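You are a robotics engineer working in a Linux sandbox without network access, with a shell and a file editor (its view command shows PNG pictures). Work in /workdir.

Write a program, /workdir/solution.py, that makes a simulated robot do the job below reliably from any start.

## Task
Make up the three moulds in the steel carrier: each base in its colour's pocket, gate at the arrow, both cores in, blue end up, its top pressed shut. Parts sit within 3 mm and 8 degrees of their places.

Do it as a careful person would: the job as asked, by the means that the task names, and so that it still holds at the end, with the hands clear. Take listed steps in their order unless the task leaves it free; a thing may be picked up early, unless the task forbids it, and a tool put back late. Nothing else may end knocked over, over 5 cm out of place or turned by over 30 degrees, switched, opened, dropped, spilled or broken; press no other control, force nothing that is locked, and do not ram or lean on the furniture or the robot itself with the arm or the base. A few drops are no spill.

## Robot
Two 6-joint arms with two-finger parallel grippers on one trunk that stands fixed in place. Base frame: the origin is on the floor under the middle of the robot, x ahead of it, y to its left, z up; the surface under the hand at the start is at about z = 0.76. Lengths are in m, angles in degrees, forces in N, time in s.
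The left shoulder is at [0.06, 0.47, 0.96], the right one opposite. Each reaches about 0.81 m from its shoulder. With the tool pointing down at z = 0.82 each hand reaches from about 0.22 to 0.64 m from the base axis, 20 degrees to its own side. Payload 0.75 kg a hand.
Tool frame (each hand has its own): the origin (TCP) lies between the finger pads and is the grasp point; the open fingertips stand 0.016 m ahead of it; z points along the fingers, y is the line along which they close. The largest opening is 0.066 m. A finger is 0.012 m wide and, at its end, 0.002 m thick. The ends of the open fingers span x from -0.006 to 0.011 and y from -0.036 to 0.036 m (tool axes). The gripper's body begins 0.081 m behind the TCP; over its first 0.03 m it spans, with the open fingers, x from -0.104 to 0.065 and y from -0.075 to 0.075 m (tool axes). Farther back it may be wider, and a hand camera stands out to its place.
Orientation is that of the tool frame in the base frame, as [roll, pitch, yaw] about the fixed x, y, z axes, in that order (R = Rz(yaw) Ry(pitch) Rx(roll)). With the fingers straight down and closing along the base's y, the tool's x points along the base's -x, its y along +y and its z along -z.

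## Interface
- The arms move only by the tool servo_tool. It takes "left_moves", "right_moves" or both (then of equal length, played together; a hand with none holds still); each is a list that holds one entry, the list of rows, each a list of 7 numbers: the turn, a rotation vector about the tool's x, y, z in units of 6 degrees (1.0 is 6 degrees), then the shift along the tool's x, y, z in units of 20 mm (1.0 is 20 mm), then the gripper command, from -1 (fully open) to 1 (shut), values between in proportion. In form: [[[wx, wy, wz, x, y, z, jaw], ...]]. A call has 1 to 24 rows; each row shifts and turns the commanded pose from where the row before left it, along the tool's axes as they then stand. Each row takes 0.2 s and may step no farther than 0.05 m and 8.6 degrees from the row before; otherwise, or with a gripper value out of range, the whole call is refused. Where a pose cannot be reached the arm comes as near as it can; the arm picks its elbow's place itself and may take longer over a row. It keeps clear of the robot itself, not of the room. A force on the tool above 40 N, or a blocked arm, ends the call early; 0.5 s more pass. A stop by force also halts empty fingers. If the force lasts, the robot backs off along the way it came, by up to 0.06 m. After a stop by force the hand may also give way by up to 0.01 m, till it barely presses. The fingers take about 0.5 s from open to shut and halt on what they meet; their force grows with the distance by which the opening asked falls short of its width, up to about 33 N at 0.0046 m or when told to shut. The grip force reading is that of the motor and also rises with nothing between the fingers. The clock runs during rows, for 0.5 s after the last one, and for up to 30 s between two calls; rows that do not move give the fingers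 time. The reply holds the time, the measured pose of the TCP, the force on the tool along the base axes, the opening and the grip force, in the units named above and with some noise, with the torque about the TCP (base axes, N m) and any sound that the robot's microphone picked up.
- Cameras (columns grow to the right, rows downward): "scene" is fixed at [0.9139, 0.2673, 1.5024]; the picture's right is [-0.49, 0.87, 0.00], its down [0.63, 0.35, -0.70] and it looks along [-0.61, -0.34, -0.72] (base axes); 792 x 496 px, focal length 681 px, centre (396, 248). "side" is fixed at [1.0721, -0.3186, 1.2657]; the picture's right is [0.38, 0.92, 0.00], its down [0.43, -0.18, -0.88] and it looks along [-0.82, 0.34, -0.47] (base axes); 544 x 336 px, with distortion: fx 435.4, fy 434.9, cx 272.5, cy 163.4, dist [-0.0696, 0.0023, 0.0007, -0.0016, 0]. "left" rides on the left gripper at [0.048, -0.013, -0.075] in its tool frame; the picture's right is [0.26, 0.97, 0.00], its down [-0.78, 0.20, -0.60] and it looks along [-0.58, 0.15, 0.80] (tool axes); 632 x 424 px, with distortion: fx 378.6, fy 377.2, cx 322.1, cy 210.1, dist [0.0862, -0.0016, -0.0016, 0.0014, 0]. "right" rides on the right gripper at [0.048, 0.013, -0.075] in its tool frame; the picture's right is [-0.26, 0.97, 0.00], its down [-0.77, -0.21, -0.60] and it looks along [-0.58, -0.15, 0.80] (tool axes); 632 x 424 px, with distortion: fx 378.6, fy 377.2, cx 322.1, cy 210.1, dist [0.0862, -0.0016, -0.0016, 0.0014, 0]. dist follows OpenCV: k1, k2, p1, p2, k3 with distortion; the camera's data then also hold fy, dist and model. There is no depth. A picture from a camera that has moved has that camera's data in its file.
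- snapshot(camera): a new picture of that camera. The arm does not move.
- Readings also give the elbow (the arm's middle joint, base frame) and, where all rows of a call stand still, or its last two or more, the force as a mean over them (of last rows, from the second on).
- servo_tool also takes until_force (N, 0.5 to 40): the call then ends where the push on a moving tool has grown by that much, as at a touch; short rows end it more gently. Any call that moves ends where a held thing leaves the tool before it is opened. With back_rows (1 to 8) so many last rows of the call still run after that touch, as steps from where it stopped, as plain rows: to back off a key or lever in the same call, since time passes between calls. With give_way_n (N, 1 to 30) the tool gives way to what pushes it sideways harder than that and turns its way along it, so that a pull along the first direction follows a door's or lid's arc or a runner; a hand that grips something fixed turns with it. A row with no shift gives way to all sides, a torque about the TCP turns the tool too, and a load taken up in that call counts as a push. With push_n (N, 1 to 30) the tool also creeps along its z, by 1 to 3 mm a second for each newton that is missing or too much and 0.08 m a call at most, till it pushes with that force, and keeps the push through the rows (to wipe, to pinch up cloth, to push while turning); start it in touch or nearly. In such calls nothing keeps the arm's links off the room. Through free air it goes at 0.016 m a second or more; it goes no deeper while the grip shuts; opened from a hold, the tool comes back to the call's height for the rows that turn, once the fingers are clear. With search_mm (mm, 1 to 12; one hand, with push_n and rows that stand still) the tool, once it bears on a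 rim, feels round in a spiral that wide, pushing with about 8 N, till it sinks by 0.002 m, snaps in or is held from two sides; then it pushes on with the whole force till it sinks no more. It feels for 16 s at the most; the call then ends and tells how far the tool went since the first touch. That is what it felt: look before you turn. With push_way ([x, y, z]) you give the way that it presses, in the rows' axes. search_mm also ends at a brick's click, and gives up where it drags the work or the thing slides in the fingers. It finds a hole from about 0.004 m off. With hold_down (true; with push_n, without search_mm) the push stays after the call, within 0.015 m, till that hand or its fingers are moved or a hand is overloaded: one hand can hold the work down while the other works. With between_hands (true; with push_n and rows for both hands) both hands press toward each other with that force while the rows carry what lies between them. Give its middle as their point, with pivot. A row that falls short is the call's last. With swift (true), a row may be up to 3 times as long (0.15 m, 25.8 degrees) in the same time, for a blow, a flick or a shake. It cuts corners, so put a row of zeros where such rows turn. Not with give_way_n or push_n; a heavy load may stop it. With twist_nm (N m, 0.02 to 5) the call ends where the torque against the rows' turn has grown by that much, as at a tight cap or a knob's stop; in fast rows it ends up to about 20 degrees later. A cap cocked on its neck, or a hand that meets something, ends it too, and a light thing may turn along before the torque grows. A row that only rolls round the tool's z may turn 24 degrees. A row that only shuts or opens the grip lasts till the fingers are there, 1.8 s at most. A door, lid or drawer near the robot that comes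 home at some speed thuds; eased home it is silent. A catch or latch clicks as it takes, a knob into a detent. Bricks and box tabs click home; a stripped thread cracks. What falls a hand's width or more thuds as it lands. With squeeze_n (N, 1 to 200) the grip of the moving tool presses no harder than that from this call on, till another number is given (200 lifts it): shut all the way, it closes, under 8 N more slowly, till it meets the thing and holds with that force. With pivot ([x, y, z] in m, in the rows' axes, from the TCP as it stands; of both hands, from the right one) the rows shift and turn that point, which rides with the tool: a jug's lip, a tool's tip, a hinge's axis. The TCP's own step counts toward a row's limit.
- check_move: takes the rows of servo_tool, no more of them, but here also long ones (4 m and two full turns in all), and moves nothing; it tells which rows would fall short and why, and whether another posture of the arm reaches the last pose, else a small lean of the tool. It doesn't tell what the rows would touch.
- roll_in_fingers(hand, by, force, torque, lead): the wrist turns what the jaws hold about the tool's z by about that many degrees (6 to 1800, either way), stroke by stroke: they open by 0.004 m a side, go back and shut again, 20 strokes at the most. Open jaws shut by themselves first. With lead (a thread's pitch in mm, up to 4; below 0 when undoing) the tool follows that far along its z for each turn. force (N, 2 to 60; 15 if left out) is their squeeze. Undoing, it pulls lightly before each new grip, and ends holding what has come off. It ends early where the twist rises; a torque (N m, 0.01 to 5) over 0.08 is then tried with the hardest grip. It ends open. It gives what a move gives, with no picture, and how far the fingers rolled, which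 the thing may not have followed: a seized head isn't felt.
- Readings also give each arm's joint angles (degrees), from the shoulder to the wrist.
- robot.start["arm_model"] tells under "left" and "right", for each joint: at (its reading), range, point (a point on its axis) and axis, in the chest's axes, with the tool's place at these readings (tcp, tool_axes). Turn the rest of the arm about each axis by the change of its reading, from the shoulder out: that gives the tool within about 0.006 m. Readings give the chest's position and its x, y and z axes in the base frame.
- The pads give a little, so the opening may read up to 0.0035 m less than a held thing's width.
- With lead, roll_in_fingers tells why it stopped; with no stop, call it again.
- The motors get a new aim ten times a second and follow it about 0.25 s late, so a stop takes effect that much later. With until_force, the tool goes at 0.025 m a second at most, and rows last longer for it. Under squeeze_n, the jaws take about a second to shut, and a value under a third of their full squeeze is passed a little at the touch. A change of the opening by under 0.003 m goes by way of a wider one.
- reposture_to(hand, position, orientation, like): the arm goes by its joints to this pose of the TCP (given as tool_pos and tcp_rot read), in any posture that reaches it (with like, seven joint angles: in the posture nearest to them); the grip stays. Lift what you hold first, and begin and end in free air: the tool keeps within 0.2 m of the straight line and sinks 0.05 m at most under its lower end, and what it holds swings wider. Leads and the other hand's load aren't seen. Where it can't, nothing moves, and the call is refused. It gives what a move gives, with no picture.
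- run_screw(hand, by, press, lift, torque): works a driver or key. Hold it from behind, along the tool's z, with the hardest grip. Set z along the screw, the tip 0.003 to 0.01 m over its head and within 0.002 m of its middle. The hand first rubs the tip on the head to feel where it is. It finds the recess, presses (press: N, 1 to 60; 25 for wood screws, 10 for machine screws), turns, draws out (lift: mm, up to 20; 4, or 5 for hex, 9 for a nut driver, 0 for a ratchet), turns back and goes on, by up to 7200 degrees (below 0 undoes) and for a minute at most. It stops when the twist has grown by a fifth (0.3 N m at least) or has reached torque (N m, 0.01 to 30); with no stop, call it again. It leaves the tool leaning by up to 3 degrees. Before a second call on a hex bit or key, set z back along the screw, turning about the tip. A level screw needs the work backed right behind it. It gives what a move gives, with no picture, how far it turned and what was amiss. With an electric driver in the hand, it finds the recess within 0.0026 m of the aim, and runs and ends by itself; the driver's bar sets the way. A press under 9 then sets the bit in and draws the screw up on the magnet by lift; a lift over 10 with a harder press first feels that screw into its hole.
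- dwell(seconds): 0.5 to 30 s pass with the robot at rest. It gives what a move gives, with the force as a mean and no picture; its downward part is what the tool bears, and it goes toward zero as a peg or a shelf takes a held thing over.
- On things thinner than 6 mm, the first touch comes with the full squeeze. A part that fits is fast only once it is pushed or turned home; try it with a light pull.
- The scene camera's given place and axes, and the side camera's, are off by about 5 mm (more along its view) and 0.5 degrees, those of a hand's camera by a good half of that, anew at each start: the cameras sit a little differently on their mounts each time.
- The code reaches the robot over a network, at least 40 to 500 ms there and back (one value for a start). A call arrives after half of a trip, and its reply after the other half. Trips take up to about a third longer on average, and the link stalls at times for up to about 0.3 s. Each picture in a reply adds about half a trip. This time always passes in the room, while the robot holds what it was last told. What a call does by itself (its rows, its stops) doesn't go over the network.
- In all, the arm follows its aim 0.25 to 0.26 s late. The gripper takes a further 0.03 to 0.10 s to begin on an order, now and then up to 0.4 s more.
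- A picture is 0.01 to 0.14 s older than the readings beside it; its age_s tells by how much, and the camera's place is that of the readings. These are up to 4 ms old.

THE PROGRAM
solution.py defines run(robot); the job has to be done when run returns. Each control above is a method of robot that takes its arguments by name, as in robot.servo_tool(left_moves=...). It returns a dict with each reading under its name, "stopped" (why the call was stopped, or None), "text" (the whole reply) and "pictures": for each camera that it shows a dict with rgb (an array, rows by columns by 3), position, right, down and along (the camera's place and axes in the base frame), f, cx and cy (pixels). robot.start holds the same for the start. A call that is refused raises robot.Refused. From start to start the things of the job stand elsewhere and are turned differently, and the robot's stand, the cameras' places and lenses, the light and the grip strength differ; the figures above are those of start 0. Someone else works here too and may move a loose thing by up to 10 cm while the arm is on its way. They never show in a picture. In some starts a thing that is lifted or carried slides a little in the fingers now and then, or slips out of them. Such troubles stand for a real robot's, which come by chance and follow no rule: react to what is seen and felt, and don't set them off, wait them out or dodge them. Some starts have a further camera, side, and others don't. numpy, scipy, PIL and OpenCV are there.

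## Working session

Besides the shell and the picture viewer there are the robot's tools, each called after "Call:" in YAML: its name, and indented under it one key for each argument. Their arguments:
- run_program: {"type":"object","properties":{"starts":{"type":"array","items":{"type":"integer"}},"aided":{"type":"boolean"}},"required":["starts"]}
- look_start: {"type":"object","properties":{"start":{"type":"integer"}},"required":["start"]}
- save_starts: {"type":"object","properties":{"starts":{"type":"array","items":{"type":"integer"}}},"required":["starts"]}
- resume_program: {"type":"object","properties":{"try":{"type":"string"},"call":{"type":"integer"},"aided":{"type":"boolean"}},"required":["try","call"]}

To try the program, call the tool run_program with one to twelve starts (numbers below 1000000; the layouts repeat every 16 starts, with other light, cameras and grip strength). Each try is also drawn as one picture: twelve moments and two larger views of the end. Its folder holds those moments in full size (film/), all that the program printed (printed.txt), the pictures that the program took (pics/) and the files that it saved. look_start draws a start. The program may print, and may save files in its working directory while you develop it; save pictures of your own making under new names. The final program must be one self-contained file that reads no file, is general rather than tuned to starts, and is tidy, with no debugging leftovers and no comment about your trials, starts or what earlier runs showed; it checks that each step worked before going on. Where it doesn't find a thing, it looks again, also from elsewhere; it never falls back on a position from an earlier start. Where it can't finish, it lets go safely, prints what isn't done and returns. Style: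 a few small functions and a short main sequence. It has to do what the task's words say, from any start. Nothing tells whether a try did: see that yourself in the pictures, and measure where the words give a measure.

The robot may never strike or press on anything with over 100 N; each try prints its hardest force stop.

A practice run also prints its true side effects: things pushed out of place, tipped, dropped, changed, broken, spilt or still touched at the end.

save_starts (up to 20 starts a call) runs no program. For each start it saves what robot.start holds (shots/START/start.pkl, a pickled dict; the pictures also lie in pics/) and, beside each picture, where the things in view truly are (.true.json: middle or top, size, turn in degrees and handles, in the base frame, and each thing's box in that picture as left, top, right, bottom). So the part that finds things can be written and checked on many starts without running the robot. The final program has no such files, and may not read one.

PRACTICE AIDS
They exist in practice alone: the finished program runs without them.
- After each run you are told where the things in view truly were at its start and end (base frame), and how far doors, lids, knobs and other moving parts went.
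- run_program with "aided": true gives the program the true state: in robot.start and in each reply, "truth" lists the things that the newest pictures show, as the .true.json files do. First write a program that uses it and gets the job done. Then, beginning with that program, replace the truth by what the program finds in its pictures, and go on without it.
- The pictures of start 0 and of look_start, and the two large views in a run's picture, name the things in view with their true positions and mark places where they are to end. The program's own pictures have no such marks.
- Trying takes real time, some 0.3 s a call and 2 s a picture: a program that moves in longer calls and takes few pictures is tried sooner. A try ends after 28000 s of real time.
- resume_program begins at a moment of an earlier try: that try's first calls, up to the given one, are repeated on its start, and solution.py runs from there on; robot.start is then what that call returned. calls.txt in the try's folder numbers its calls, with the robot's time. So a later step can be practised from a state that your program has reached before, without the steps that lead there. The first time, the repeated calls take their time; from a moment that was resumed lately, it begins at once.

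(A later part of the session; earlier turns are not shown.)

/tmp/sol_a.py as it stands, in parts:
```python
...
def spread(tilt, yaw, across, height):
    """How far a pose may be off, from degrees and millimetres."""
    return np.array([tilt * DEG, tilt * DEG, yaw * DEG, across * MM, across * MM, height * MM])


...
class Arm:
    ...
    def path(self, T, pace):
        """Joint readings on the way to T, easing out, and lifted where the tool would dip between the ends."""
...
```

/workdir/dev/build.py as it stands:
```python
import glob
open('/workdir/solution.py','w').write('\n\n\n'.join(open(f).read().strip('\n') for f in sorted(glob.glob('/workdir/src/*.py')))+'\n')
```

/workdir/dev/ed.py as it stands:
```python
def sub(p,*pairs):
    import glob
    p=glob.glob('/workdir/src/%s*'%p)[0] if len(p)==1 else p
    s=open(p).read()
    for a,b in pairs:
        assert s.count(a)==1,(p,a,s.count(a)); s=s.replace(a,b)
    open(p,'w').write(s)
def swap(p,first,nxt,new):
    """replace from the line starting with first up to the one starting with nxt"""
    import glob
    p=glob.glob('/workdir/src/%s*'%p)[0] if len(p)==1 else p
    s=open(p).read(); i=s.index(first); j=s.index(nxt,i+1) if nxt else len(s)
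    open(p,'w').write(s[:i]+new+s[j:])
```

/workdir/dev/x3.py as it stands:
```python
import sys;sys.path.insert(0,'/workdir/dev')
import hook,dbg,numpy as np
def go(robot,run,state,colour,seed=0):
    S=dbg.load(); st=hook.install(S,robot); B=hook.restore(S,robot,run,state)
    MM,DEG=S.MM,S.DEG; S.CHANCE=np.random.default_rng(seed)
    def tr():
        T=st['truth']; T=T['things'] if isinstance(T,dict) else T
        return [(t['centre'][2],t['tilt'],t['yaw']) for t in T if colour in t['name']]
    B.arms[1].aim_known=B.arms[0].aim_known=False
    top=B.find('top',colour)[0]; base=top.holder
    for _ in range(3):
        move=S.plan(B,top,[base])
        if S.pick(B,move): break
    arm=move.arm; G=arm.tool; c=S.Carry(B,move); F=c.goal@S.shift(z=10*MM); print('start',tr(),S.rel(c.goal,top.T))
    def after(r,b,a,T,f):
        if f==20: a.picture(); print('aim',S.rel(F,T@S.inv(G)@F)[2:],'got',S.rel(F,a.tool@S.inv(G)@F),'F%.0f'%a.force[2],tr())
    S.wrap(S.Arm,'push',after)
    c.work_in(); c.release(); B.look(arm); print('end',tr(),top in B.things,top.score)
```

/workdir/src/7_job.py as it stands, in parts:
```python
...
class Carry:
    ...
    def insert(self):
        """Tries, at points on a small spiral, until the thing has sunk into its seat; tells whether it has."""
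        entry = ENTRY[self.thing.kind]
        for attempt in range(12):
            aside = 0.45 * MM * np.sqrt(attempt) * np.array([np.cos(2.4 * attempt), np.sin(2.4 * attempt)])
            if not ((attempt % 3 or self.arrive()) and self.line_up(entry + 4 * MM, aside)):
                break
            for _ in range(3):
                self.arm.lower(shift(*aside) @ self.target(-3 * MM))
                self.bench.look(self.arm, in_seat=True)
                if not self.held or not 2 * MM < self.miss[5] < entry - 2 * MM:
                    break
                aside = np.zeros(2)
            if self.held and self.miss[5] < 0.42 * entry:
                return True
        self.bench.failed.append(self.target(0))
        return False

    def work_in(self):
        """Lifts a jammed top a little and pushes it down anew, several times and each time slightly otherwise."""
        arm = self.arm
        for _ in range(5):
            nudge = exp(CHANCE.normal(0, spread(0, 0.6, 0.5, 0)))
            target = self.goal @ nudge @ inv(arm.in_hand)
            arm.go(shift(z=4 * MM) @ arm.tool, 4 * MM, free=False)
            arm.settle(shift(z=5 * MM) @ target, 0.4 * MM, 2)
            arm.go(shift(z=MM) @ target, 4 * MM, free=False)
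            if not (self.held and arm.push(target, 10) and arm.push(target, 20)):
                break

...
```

```bash
cd /workdir; cat > solution.py <<'EOF'
import sys;sys.path.insert(0,'/workdir/dev')
import x3
C={1173:('021_start104',180,'purple'),1106:('021_start104',172,'purple'),1255:('021_start107',204,'brown'),1496:('021_start102',212,'purple')}
def run(robot):
    t=robot.start['clock']; k=min(C,key=lambda k:abs(k-t)); x3.go(robot,*C[k],seed=k)
EOF
```

```text
(no output)
```

Call:
resume_program:
  try: "021_start104"
  call: 756
  aided: true

```text
start 104: the program ran to its end; ended at 1239 s after 49 calls; force stops 0; side effects: none; picture: runs/025_start104/film.png
truly, at the start (base frame, m): steel mould carrier middle [0.451, 0.136, 0.767], turned -89.0 degrees; pink mould base middle [0.326, 0.21, 0.774], turned 167.0 degrees; broad blue-tipped core middle [0.476, -0.025, 0.781], turned -90.0 degrees; narrow blue-tipped core middle [0.436, -0.025, 0.781], turned -90.0 degrees; brown mould base middle [0.325, 0.119, 0.774], turned 72.0 degrees; broad blue-tipped core middle [0.514, -0.015, 0.776], turned 125.0 degrees; narrow blue-tipped core middle [0.436, -0.065, 0.781], turned -90.0 degrees; purple mould base middle [0.303, 0.349, 0.774], turned -90.0 degrees; broad blue-tipped core middle [0.514, -0.148, 0.776], turned 57.0 degrees; narrow blue-tipped core middle [0.31, -0.106, 0.776], turned -49.0 degrees; pink mould top middle [0.43, -0.233, 0.77], turned -15.0 degrees; brown mould top middle [0.326, 0.034, 0.77], turned -78.0 degrees; purple mould top middle [0.333, -0.049, 0.77], turned -94.0 degrees; talc tin lid middle [0.595, 0.25, 0.778], turned -90.0 degrees; wax ring middle [0.596, 0.131, 0.767], turned -82.0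 degrees; wax ring middle [0.591, 0.09, 0.767], turned -104.0 degrees
truly, at the end (base frame, m): steel mould carrier middle [0.451, 0.137, 0.767], turned -89.0 degrees; pink mould base middle [0.445, 0.211, 0.78], turned -89.0 degrees; broad blue-tipped core middle [0.453, 0.137, 0.79], turned -89.0 degrees; narrow blue-tipped core middle [0.43, 0.21, 0.79], turned 91.0 degrees; brown mould base middle [0.447, 0.137, 0.78], turned -89.0 degrees; broad blue-tipped core middle [0.454, 0.063, 0.79], turned -89.0 degrees; narrow blue-tipped core middle [0.432, 0.137, 0.79], turned -89.0 degrees; purple mould base middle [0.448, 0.063, 0.78], turned -89.0 degrees; broad blue-tipped core middle [0.451, 0.211, 0.79], turned 91.0 degrees; narrow blue-tipped core middle [0.433, 0.063, 0.79], turned -88.0 degrees; pink mould top middle [0.445, 0.211, 0.802], turned -89.0 degrees; brown mould top middle [0.447, 0.137, 0.802], turned -89.0 degrees; purple mould top middle [0.448, 0.063, 0.802], turned -88.0 degrees; wax ring middle [0.591, 0.09, 0.767], turned -104.0 degrees; wax ring middle [0.596, 0.131, 0.767], turned -82.0 degrees; steel ring tray middle [0.6, 0.08, 0.768], turned -88.0 degrees
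truly, parts that move: bench scale tare button slides from 0 (shut) to 2 (open) mm: -0 at the start, -0 to -0 on the way, -0 at the end; top unit drawer slides from 0 (shut) to 370 (open) mm: -0 at the start, -0 to -0 on the way, -0 at the end
start [(0.78, 0, -89.0), (0.803, 0, -89.0)] [-0.1 -0.   0.   0.3 -0.1  0.5]
aim [ 0.3 -1.1  0.5 -0.5] got [ 0.4  0.  -0.  -1.2  1.1 -1.5] F11 [(0.781, 0, -89.0), (0.802, 1, -88.0)]
aim [-0.2  0.5 -0.3 -0.5] got [ 0.5  0.1 -0.6 -0.6  0.6 -1.9] F16 [(0.781, 1, -89.0), (0.802, 1, -89.0)]
aim [-0.2 -0.2  0.4 -0.5] got [ 0.5  0.1 -0.3 -0.9  1.2 -1.9] F16 [(0.781, 1, -89.0), (0.802, 1, -89.0)]
aim [-0.2  0.7 -0.2 -0.5] got [ 0.5  0.5 -0.4 -0.7  0.9 -2. ] F14 [(0.78, 0, -89.0), (0.802, 1, -89.0)]
aim [ 0.7 -0.2 -0.5 -0.5] got [ 0.4  0.2  0.5 -1.   0.3 -1.8] F13 [(0.781, 1, -89.0), (0.802, 1, -88.0)]
end [(0.78, 0, -89.0), (0.802, 0, -88.0)] True 0.9956529016060855
```

Call:
resume_program:
  try: "021_start107"
  call: 868
  aided: true

```text
start 107: the program ran to its end; ended at 1311 s after 50 calls; force stops 0; side effects: none; picture: runs/026_start107/film.png
truly, at the start (base frame, m): steel mould carrier middle [0.411, 0.083, 0.767], turned -92.0 degrees; pink mould base middle [0.311, 0.181, 0.774], turned -1.0 degrees; broad blue-tipped core middle [0.469, -0.093, 0.776], turned -104.0 degrees; narrow blue-tipped core middle [0.386, -0.075, 0.781], turned -90.0 degrees; brown mould base middle [0.275, 0.057, 0.774], turned -92.0 degrees; broad blue-tipped core middle [0.426, -0.115, 0.781], turned -90.0 degrees; narrow blue-tipped core middle [0.386, -0.115, 0.781], turned -90.0 degrees; purple mould base middle [0.322, 0.282, 0.774], turned -64.0 degrees; broad blue-tipped core middle [0.47, -0.221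, 0.776], turned 145.0 degrees; narrow blue-tipped core middle [0.419, -0.191, 0.766], turned 161.0 degrees; pink mould top middle [0.29, -0.202, 0.77], turned 145.0 degrees; brown mould top middle [0.287, -0.014, 0.77], turned -76.0 degrees; purple mould top middle [0.288, -0.107, 0.77], turned -106.0 degrees; wax ring middle [0.546, 0.081, 0.767], turned -82.0 degrees; wax ring middle [0.541, 0.04, 0.767], turned -104.0 degrees; talc tin lid middle [0.545, 0.2, 0.778], turned -90.0 degrees
truly, at the end (base frame, m): steel mould carrier middle [0.411, 0.083, 0.767], turned -92.0 degrees; pink mould base middle [0.409, 0.157, 0.78], turned -92.0 degrees; broad blue-tipped core middle [0.415, 0.158, 0.79], turned -91.0 degrees; narrow blue-tipped core middle [0.394, 0.158, 0.79], turned 88.0 degrees; brown mould base middle [0.406, 0.082, 0.78], turned -92.0 degrees; broad blue-tipped core middle [0.41, 0.008, 0.79], turned -92.0 degrees; narrow blue-tipped core middle [0.389, 0.009, 0.79], turned -91.0 degrees; purple mould base middle [0.404, 0.009, 0.78], turned -92.0 degrees; broad blue-tipped core middle [0.413, 0.082, 0.79], turned -92.0 degrees; pink mould top middle [0.409, 0.157, 0.802], turned -92.0 degrees; brown mould top middle [0.406, 0.082, 0.802], turned -92.0 degrees; purple mould top middle [0.404, 0.009, 0.802], turned -92.0 degrees; wax ring middle [0.546, 0.081, 0.767], turned -82.0 degrees; wax ring middle [0.541, 0.04, 0.767], turned -104.0 degrees; steel ring tray middle [0.55, 0.03, 0.768], turned -88.0 degrees; talc tin lid middle [0.545, 0.2, 0.778], turned -90.0 degrees
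truly, parts that move: power switch turns from 0 (shut) to 90 (open) degrees: 90 at the start, 90 to 90 on the way, 90 at the end; emergency stop slides from 0 (shut) to 7 (open) mm: 0 at the start, 0 to 0 on the way, 0 at the end; zero key slides from 0 (shut) to 2 (open) mm: -0 at the start, -0 to -0 on the way, -0 at the end; bench scale tare button slides from 0 (shut) to 2 (open) mm: -0 at the start, -0 to -0 on the way, -0 at the end
start [(0.78, 0, -92.0), (0.803, 0, -92.0)] [-0.  -0.  -0.1  0.   0.5  0.8]
aim [-0.1 -0.7 -0.6 -0.8] got [-0.1 -0.1  0.   0.2 -0.3 -1.2] F14 [(0.78, 0, -92.0), (0.802, 0, -92.0)]
aim [ 0.1  0.1 -0.7 -0.8] got [-0.1 -0.1  0.3  0.2 -0.6 -1.3] F13 [(0.78, 0, -92.0), (0.802, 0, -92.0)]
aim [-0.7 -1.2 -0.2 -0.8] got [-0.  -0.2 -0.7 -0.4  0.  -1.3] F16 [(0.78, 0, -92.0), (0.802, 0, -93.0)]
aim [ 0.2 -0.1 -0.4 -0.8] got [-0.1 -0.1  0.3  0.1 -0.3 -1.1] F14 [(0.78, 0, -92.0), (0.802, 0, -92.0)]
aim [ 0.   0.6 -0.9 -0.8] got [-0.   0.   0.2  0.8  0.2 -1.4] F16 [(0.78, 0, -92.0), (0.802, 0, -92.0)]
end [(0.78, 0, -92.0), (0.802, 0, -92.0)] True 0.9907205473724457
```

Call:
resume_program:
  try: "021_start102"
  call: 897
  aided: true

```text
start 102: the program ran to its end; ended at 1573 s after 52 calls; force stops 0; side effects: none; picture: runs/027_start102/film.png
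truly, at the start (base frame, m): steel mould carrier middle [0.45, 0.081, 0.767], turned -85.0 degrees; pink mould base middle [0.335, 0.168, 0.774], turned -95.0 degrees; broad blue-tipped core middle [0.476, -0.075, 0.781], turned -90.0 degrees; narrow blue-tipped core middle [0.396, -0.08, 0.776], turned 153.0 degrees; brown mould base middle [0.325, 0.072, 0.774], turned -94.0 degrees; broad blue-tipped core middle [0.513, -0.126, 0.776], turned 27.0 degrees; narrow blue-tipped core middle [0.436, -0.115, 0.781], turned -90.0 degrees; purple mould base middle [0.431, 0.307, 0.774], turned -73.0 degrees; broad blue-tipped core middle [0.489, -0.239, 0.776], turned -118.0 degrees; narrow blue-tipped core middle [0.38, -0.179, 0.776], turned 54.0 degrees; pink mould top middle [0.351, -0.261, 0.77], turned -88.0 degrees; brown mould top middle [0.323, -0.012, 0.77], turned -76.0 degrees; purple mould top middle [0.313, -0.096, 0.77], turned -92.0 degrees; core stand middle [0.456, -0.115, 0.767], turned -90.0 degrees; bench scale tare button middle [0.584, -0.225, 0.779], slid to -0.0 (shut 0.0, open 0.002); rubber stamp middle [0.59, -0.34, 0.796], turned -84.0 degrees
truly, at the end (base frame, m): steel mould carrier middle [0.45, 0.08, 0.767], turned -85.0 degrees; pink mould base middle [0.439, 0.154, 0.78], turned -85.0 degrees; brown mould base middle [0.446, 0.08, 0.78], turned -85.0 degrees; purple mould base middle [0.452, 0.005, 0.78], turned -85.0 degrees; pink mould top middle [0.439, 0.154, 0.802], turned -84.0 degrees; brown mould top middle [0.446, 0.08, 0.802], turned -85.0 degrees; purple mould top middle [0.452, 0.005, 0.802], turned -84.0 degrees; core stand middle [0.455, -0.116, 0.767], turned -90.0 degrees; wax ring middle [0.591, 0.04, 0.767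], turned -104.0 degrees; steel ring tray middle [0.6, 0.03, 0.768], turned -88.0 degrees; wax ring middle [0.596, 0.081, 0.767], turned -82.0 degrees; talc tin lid middle [0.595, 0.2, 0.778], turned -90.0 degrees; talc tin middle [0.595, 0.2, 0.771], turned -90.0 degrees; bench scale tare button middle [0.584, -0.225, 0.779], slid to -0.0 (shut 0.0, open 0.002); wax offcut middle [0.702, 0.097, 0.764], turned -50.0 degrees; bench scale middle [0.67, -0.17, 0.769], turned -90.0 degrees
truly, parts that move: bench scale tare button slides from 0 (shut) to 2 (open) mm: -0 at the start, -0 to -0 on the way, -0 at the end; power switch turns from 0 (shut) to 90 (open) degrees: 90 at the start, 90 to 90 on the way, 90 at the end; emergency stop slides from 0 (shut) to 7 (open) mm: 0 at the start, 0 to 0 on the way, 0 at the end; zero key slides from 0 (shut) to 2 (open) mm: -0 at the start, -0 to -0 on the way, -0 at the end; heat key slides from 0 (shut) to 2 (open) mm: -0 at the start, -0 to -0 on the way, -0 at the end
start [(0.78, 0, -85.0), (0.803, 0, -83.0)] [ 0.  -0.1  0.   0.1  0.6  1.2]
aim [ 0.8 -0.9 -1.2 -1.2] got [-1.3  1.2  0.2  0.9 -0.3 -1.8] F17 [(0.781, 1, -85.0), (0.802, 1, -82.0)]
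aim [-1.1 -0.3 -1.  -1.2] got [-1.5  1.4 -1.7  1.  -0.8 -2. ] F15 [(0.781, 1, -85.0), (0.802, 1, -84.0)]
aim [-0.4 -0.2 -0.7 -1.2] got [-1.3  1.3 -1.1  0.9 -0.7 -2.2] F15 [(0.781, 0, -85.0), (0.802, 1, -83.0)]
aim [-0.3 -0.7 -1.5 -1.2] got [-1.2  1.3 -1.4  0.7 -1.2 -2. ] F15 [(0.781, 0, -85.0), (0.802, 1, -83.0)]
aim [-1.3  0.5  0.  -1.2] got [-1.5  1.3 -1.9  0.7 -1.2 -2. ] F16 [(0.78, 0, -85.0), (0.802, 0, -84.0)]
end [(0.78, 0, -85.0), (0.802, 0, -84.0)] True 0.996957674965745
```

```bash
cd /workdir; python3 - <<'EOF'
import sys; sys.path.insert(0,'dev')
from ed import *
sub('7',('''        for _ in range(5):
            nudge = exp(CHANCE.normal(0, spread(0, 0.6, 0.5, 0)))
            target = self.goal @ nudge @ inv(arm.in_hand)
''','''        for _ in range(3):
            target = self.goal @ exp(CHANCE.normal(0, spread(0, 0.6, 0.5, 0))) @ inv(arm.in_hand)
'''))
EOF
python3 dev/build.py; wc solution.py; python3 -c "import solution"; grep -n "open(\|import \|print(" solution.py; cat src/3*
```

```text
 1430  9389 72516 solution.py
8:from dataclasses import dataclass, replace
9:from functools import cache
10:from itertools import product
12:import cv2
13:import numpy as np
14:from numpy.linalg import inv, norm
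15:from scipy.optimize import least_squares
16:from scipy.spatial.transform import Rotation
434:def footprint(shot, blob, z):
443:        x, y, yaw, area = footprint(shot, blob, floor + (28 if upright else 8) * MM)
455:    x, y, yaw, area = footprint(shot, blob, floor + 12 * MM)
461:                pocket = shift(*footprint(shot, blob, TABLE + 6 * MM)[:2], TABLE) @ turn("z", heading)
942:                x, y, _, area = footprint(shot, blob, TABLE + 20 * MM)
1430:    print("Not done: " + "; ".join(unfinished(bench)) if unfinished(bench) else "All three moulds are made up.")
# ---------------------------------------------------------------- pictures

PAINTS = {"pink": (305, 350, 0.19), "brown": (6, 29, 0.22), "purple": (250, 292, 0.16),
          "blue": (203, 220, 0.33), "yellow": (30, 50, 0.38)}      # range of hue, least saturation
LAYERS = [*PAINTS, "dark", "red-green", "green-blue", "light"]
DARK, LIGHT = LAYERS.index("dark"), LAYERS.index("light")


def camera_of(picture):
    axes = np.array([picture["right"], picture["down"], picture["along"]]).T
    return pose(Rotation.from_matrix(axes).as_matrix(), picture["position"])


def table_colour(rgb):
    """The usual colour of a picture's bright parts, which are mostly white table."""
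    few = rgb[::3, ::3].reshape(-1, 3).astype(np.float32)
    bright = (few.max(1) < 250) & (few.mean(1) > 0.55 * np.percentile(few.mean(1), 90))
    return np.median(few[bright] if bright.any() else few, 0) + 1


def split_paints(rgb, white):
    """The picture in LAYERS. white is the camera's colour for the table; its brightness varies."""
    r, g, b = cv2.split(cv2.GaussianBlur(rgb.astype(np.float32), (0, 0), 0.6) / white * np.mean(white / table_colour(rgb)))
    u, v, light = r - (g + b) / 2, 0.866 * (g - b), (r + g + b) / 3
    chroma, hue = cv2.cartToPolar(u, v, angleInDegrees=True)
    saturation = chroma / (np.maximum(np.maximum(r, g), b) + 0.05)
    paints = [np.clip(np.minimum(hue - low, high - hue) / 6 + 0.5, 0, 1) * np.clip((saturation - least) / 0.08 + 0.5, 0, 1)
              for low, high, least in PAINTS.values()]
    return np.array(paints + [-np.log(light + 0.05), u, v, light], np.float32)


class Shot:
    """A hand camera's picture, the pose that it was taken from and what the fingers hide of it."""

    def __init__(self, picture, white, camera, tool, opening):
        self.picture, self.layers = picture, split_paints(picture["rgb"], white)
        self.focal = np.array([picture["f"], picture.get("fy", picture["f"])])
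        self.centre = np.array([picture["cx"], picture["cy"]])
        self.lens = np.array(picture.get("dist", np.zeros(5)), float)
        self.view, self.eye, self.tool = inv(camera), camera[:3, 3], tool
        hand = []
        for side in (-1, 1):
            wedge = finger(opening, side)
            root = [[x * MM, side * (y * MM + opening / 2), z * MM]
                    for (x, z), y in product(((23, -43), (26, -50), (14, -42), (-20, -55)), (4, 26))]
            hand += [np.r_[wedge[:3], 1.15 * wedge[3:] - 0.15 * wedge[[2, 0, 1]]], root]
        self.blind = self.cover([apply(tool, points) for points in hand], 5)
        self.blind[:4] = self.blind[-4:] = self.blind[:, :4] = self.blind[:, -4:] = True

    def project(self, points):
        local = apply(self.view, points)
        x, y = (local[..., :2] / np.maximum(local[..., 2:], 0.005)).T
        k1, k2, p1, p2, k3 = self.lens
        r = np.minimum(x * x + y * y, 2)
        gain = 1 + r * (k1 + r * (k2 + r * k3))
        bent = [x * gain + 2 * p1 * x * y + p2 * (r + 2 * x * x), y * gain + p1 * (r + 2 * y * y) + 2 * p2 * x * y]
        return np.array(bent).T * self.focal + self.centre

    def on_level(self, pixels, z):
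        """Where the rays through these pixels meet the level z, as x and y."""
        rays = cv2.undistortPoints(((pixels - self.centre) / self.focal)[:, None], np.eye(3), self.lens)[:, 0]
        rays = np.c_[rays, np.ones(len(rays))] @ self.view[:3, :3]
        return self.eye[:2] + rays[:, :2] * (z - self.eye[2]) / np.minimum(rays[:, 2:], -0.05)

    def border(self, points, pitch=4):
        """Evenly spaced points on the outline of a convex shape, and its direction there."""
        local = apply(self.view, points)
        if local[:, 2].min() < 0.01:
            return np.zeros((2, 0, 3))
        flat = (local[:, :2] / local[:, 2:] * self.focal).astype(np.float32)
        first = cv2.convexHull(flat, returnPoints=False)[:, 0]
        second = np.roll(first, -1)
        lengths = norm(flat[second] - flat[first], axis=1)
        ends = np.cumsum(lengths)
        steps = np.arange(pitch / 2, ends[-1], max(pitch, ends[-1] / 400))
        side = np.searchsorted(ends, steps)
        along = (points[second] - points[first])[side]
        return points[second][side] - along * ((ends[side] - steps) / lengths[side])[:, None], along

    def cover(self, shapes, margin):
        """The pixels that these convex shapes cover."""
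        mask = np.zeros(self.layers.shape[1:], np.uint8)
        for points in shapes:
            outline = self.border(points)[0]
            if len(outline) > 2:
                cv2.fillPoly(mask, [np.int32(self.project(outline))], 1)
        return cv2.dilate(mask, np.ones((2 * margin + 1,) * 2, np.uint8)) > 0

    def within(self, mask, pixels):
        column, row = np.clip(pixels + 0.5, 0, np.array(mask.shape[::-1]) - 1).astype(int).T
        return mask[row, column]

    def read(self, layer, pixels):
        """Values of a layer, or of one layer for each row of pixels."""
        _, rows, columns = self.layers.shape
        u = np.clip(pixels[..., 0], 0, columns - 1)
        v = np.clip(pixels[..., 1], 0, rows - 1) + np.reshape(layer, (-1, 1)) * rows
        return cv2.remap(self.layers.reshape(-1, columns), *np.float32(np.broadcast_arrays(u, v)), cv2.INTER_LINEAR)

    def edges(self, layer, pixels, normals, reach):
        """How far out along each normal the paint ends, and whether it does so within reach."""
        steps = np.arange(-reach - 2, reach + 3)
        values = self.read(layer, pixels[:, None] + normals[:, None] * steps[:, None])
        fall = 0.5 * (values[:, :-4] - values[:, 4:]) + 0.7 * (values[:, 1:-3] - values[:, 3:-1])
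        best = np.argmax(np.minimum(fall, 1.3) * (1 - 0.4 * (steps[2:-2] / reach) ** 2) + 0.02 * fall, 1)
        found = fall[np.arange(len(best)), best] > np.where(layer == DARK, 0.35, 0.55)
        offset, use = steps[2:-2][best].astype(float), np.where((layer == DARK)[:, None], [0, 0, 1], [1, 1, 0])
        for _ in range(2):
            across = pixels[:, None] + normals[:, None] * (offset[:, None] + np.linspace(-2.5, 2.5, 11))[..., None]
            tint = np.stack([self.read(k, across) for k in range(DARK + 1, LIGHT + 1)], -1) * use[:, None]
            tint -= tint[:, -2:].mean(1, keepdims=True)
            inner = tint[:, :2].mean(1, keepdims=True)
            share = (tint * inner).sum(2) / ((inner ** 2).sum(2) + 1e-6)
            offset += np.clip(np.clip(share[:, 1:-1], -0.2, 1.2).sum(1) / 2 - 2.25, -1, 1)
        return offset, found


def in_line(thing, eye, points, margin):
    """Which of the points the thing hides from the eye, and which are seen against it."""
    local = apply(inv(thing.T), np.r_[[eye], points])
    rays = local[0] - local[1:] + 1e-12
    crossings = ((solids(thing.kind) + [[-margin], [margin]])[:, :, None] - local[1:]) / rays
    enter, leave = crossings.min(1).max(2), crossings.max(1).min(2)
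    return ((leave > np.maximum(enter, 0)) & (enter < 1)).any(0), (leave > enter).any(0)


def outlines(shot, group, scene):
    """Visible points on the paint borders of a group of things, and the share that is visible."""
    parts = []
    for index, thing in enumerate(group):
        for points, paint in patches(thing.kind, thing.colour):
            points, along = shot.border(apply(thing.T, points))
            parts.append(np.c_[points, along, np.tile([LAYERS.index(paint), index, thing.seen_from], (len(points), 1))])
    parts = np.concatenate(parts)
    total = len(parts)
    parts = parts[~shot.within(shot.blind, shot.project(parts[:, :3])) & (parts[:, 2] > parts[:, 8])]
    for index, thing in enumerate([*group, *scene]):
        if len(parts) and norm(parts[:, :3] - thing.middle, axis=1).min() < norm(thing.size) / 2 + 0.07:
            own = parts[:, 7] == index
            hidden, against = in_line(thing, shot.eye, parts[:, :3], 0.7 * MM)
            if thing.colour in POCKETS:
                hidden |= against & (parts[:, 6] == LAYERS.index(thing.colour))
            if own.any():
                hidden[own] = in_line(thing, shot.eye, parts[own, :3], -1.2 * MM)[0]
            parts = parts[~hidden]
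    return parts[:, :3], parts[:, 3:6], parts[:, 6].astype(int), len(parts) / max(total, 1)


def align(shot, borders, blind, frame, doubt, reaches):
    """The rigid move that lays model borders on the picture's edges.

    borders(move) gives them; doubt is the move's likely size in the given frame. Also returns the
    share of the border that matches and the weight of that evidence.
    """
    step, move, back = np.zeros(6), np.eye(4), inv(frame)
    for reach in reaches:
        points, along, layer = borders(move)
        if len(points) < 8:
            return np.eye(4), 0.0, np.zeros((6, 6))
        pixels = shot.project(points)
        normals = (shot.project(points + along / 1000) - pixels)[:, ::-1] * [1, -1]
        normals /= norm(normals, axis=1, keepdims=True) + 1e-12
        offset, found = shot.edges(layer, pixels, normals, reach)
        edges, unmoved = pixels + normals * offset[:, None], apply(inv(move), points)
        found &= ~shot.within(blind, edges)
        for _ in range(3):
            points = apply(move, unmoved)
            local = apply(shot.view, points)
            miss = ((edges - shot.project(points)) * normals).sum(1)
            slope = np.c_[normals, -(normals * local[:, :2]).sum(1) / local[:, 2]] * shot.focal[0] / local[:, 2:]
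            slope = slope @ shot.view[:3, :3] @ frame[:3, :3]
            slope = np.c_[np.cross(apply(back, points) - step[3:], slope), slope]
            trusted = slope.T * found / (1 + (3 * miss / reach) ** 2)
            step += np.linalg.solve(trusted @ slope + np.diag(doubt ** -2.0), trusted @ miss - step / doubt ** 2)
            move = frame @ exp(step) @ back
    return move, np.mean(found / (1 + (miss / 1.2) ** 4)), trusted @ slope


def fit(shot, group, scene, doubt, frame=None, reaches=(16, 8, 4, 3)):
    """A copy of the group's first thing where the picture shows the group, moved as one body."""
    def borders(move):
        return outlines(shot, [replace(thing, T=move @ thing.T) for thing in group], scene)[:3]

    lead = group[0]
    frame = shift(*lead.T[:3, 3]) if frame is None else frame
    move, score, weight = align(shot, borders, shot.blind, frame, doubt, reaches)
    return replace(lead, T=move @ lead.T, score=score, weight=weight)


def fit_fingers(shot, opening):
    """The tool's pose as the dark wedges of the fingers show it, and how well they match."""
    def borders(move):
        tool = move @ shot.tool
        points, along = np.concatenate([shot.border(apply(tool, finger(opening, side))) for side in (-1, 1)], 1)
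        free = apply(inv(tool), points)[:, 2] > -22 * MM
        return points[free], along[free], np.full(free.sum(), DARK)

    nothing = np.zeros_like(shot.blind)
    move, score, _ = align(shot, borders, nothing, shot.tool, spread(0.3, 0.3, 2.5, 3), (25, 20, 12, 8, 4, 3))
    return move @ shot.tool, score


def marks(shot, thing):
    """How well a thing's upper face shows its marks, from 0 to 1: holes and ring, dot or blue tip."""
    if thing.kind == "carrier" or apply(inv(thing.T), [shot.eye])[0, 2] < thing.size[2] + 0.02:
        return 0.5
    x, y = np.mgrid[-18:19, -28:29].reshape(2, -1)
    if thing.kind != "base":
        spot = np.hypot(x, y - 17 * (thing.kind == "top")) < 3
        x, y = x[spot], y[spot]
    pixels = shot.project(apply(thing.T, np.c_[x * MM, y * MM, np.full(len(x), thing.size[2])]))
    clear = ~shot.within(shot.blind, pixels)
    if clear.mean() < 0.6:
        return 0.0
    values = shot.read(LAYERS.index({"base": "dark", "top": "yellow"}.get(thing.kind, "blue")), pixels[None])[0]
    if thing.kind != "base":
        return values[clear].mean()
    recess = (abs(x) < 6.5) & (y > -23.5) & (y < 16) & (abs(y + 5.3) > 1.6) | (abs(np.hypot(x, y - 7.5) - 12.2) < 1)
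    stack = np.float32([values * clear, recess * clear, clear]).T
    smooth = cv2.GaussianBlur(stack.reshape(37, 57, 3), (0, 0), 3).reshape(-1, 3)[clear]
    detail = stack[clear, :2] - smooth[:, :2] / smooth[:, 2:]       # what is left without the shadows
    return 1.3 * np.nan_to_num(np.corrcoef(detail.T)[0, 1])


def blobs(shot, paint, taken):
    """The pixels of each patch of a paint outside the mask taken."""
    mask = cv2.morphologyEx(np.uint8((shot.layers[LAYERS.index(paint)] > 0.5) & ~taken), cv2.MORPH_OPEN, np.ones((3, 3)))
    contours = cv2.findContours(mask, cv2.RETR_EXTERNAL, cv2.CHAIN_APPROX_SIMPLE)[0]
    return [contour[:, 0].astype(float) for contour in contours if cv2.contourArea(contour) > 60]


def footprint(shot, blob, z):
    """Middle, heading and area of the rectangle round a blob that is taken to lie at the level z."""
    (x, y), sides, angle = cv2.minAreaRect(np.float32(shot.on_level(blob, z) / MM))
    return x * MM, y * MM, angle * DEG, sides[0] * sides[1]


def guesses(shot, paint, blob, upright, floor):
    """The things, upright or fallen, that a blob of paint could belong to if it rests on that floor."""
    if paint == "blue":
        x, y, yaw, area = footprint(shot, blob, floor + (28 if upright else 8) * MM)
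        if not 100 < area < 900:
            return
        for kind, eighth in product(CORES, range(4 if upright else 8)):
            heading = yaw + eighth * 45 * DEG
            if upright:
                yield Thing(kind, paint, resting(kind, x, y, heading, floor=floor))
                yield Thing(kind, paint, resting(kind, x, y, heading, floor=floor + STAND_FLOOR), floor + STAND_TOP + MM)
            else:
                for face in FACES[1], FACES[3]:
                    yield Thing(kind, paint, resting(kind, x, y, heading, face, floor) @ shift(z=-9.5 * MM))
        return
    x, y, yaw, area = footprint(shot, blob, floor + 12 * MM)
    if 1200 < area < 8000:
        for heading in yaw + np.arange(4) * 90 * DEG:
            for kind, face in product(("base", "top"), FACES[:1] if upright else FACES[1:]):
                yield Thing(kind, paint, resting(kind, x, y, heading, face, floor))
            if upright and floor == TABLE:
                pocket = shift(*footprint(shot, blob, TABLE + 6 * MM)[:2], TABLE) @ turn("z", heading)
                yield Thing("carrier", "steel", pocket @ shift(-POCKETS[paint], 4 * MM))


def near(shot, point):
    """Whether a point is close enough to the camera, and seen steeply enough, to trust the picture."""
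    ray = shot.eye - point
    return norm(ray) < min(0.38, 1.6 * ray[2])


def best_of(shot, candidates, scene, doubt):
    """The candidate that fits the picture best, or None if none fits well and is well in view."""
    rough = sorted((fit(shot, [thing], scene, doubt, reaches=(14, 7)) for thing in candidates),
                   key=lambda thing: -thing.score - 0.3 * marks(shot, thing))
    rated = []
    for thing in (fit(shot, [thing], scene, doubt, reaches=(6, 3, 3)) for thing in rough[:8]):
        marked, visible = marks(shot, thing), outlines(shot, [thing], scene)[3]
        least_score, least_visible = (0.7, 0.45) if thing.upright else (0.78, 0.7)
        if thing.score > least_score and marked >= 0.5 and visible > least_visible:
            rated.append((thing.score + 0.3 * marked + 0.3 * visible, thing))
    return max(rated, key=lambda entry: entry[0], default=(0, None))[1]


def silhouettes(shot, things, margin):
    return shot.cover([apply(thing.T, points) for thing in things for points, _ in patches(thing.kind, thing.colour)]
                      + [thing.corners() for thing in things if thing.kind in CORES], margin)


def discover(shot, known, paints, doubt, stances=(True, False), floors=(TABLE,)):
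    """The things that the picture shows besides the known ones, upright (True) or fallen (False)."""
    seated = [(thing.kind, thing.colour) for thing in known if thing.holder]
    fixed = {name for name in seated if seated.count(name) >= COUNT[name[0]]} | {("carrier", "steel") for _ in seated}
    found, rim = [], cv2.dilate(np.uint8(shot.blind), np.ones((5, 5))) > 0
    for upright, paint in product(stances, paints):
        for blob in blobs(shot, paint, silhouettes(shot, known + found, 3) | shot.blind):
            x, y = shot.on_level(blob, TABLE).mean(0)
            whole = not shot.within(rim, blob).any() or (upright and paint != "blue")
            if whole and near(shot, [x, y, TABLE]) and shot.within(silhouettes(shot, found, 3), blob).mean() < 0.5:
                options = [thing for floor in floors for thing in guesses(shot, paint, blob, upright, floor)
                           if (thing.kind, thing.colour) not in fixed]
                thing = best_of(shot, options, known + found, doubt)
                found += [thing] if thing else []
    return found
```

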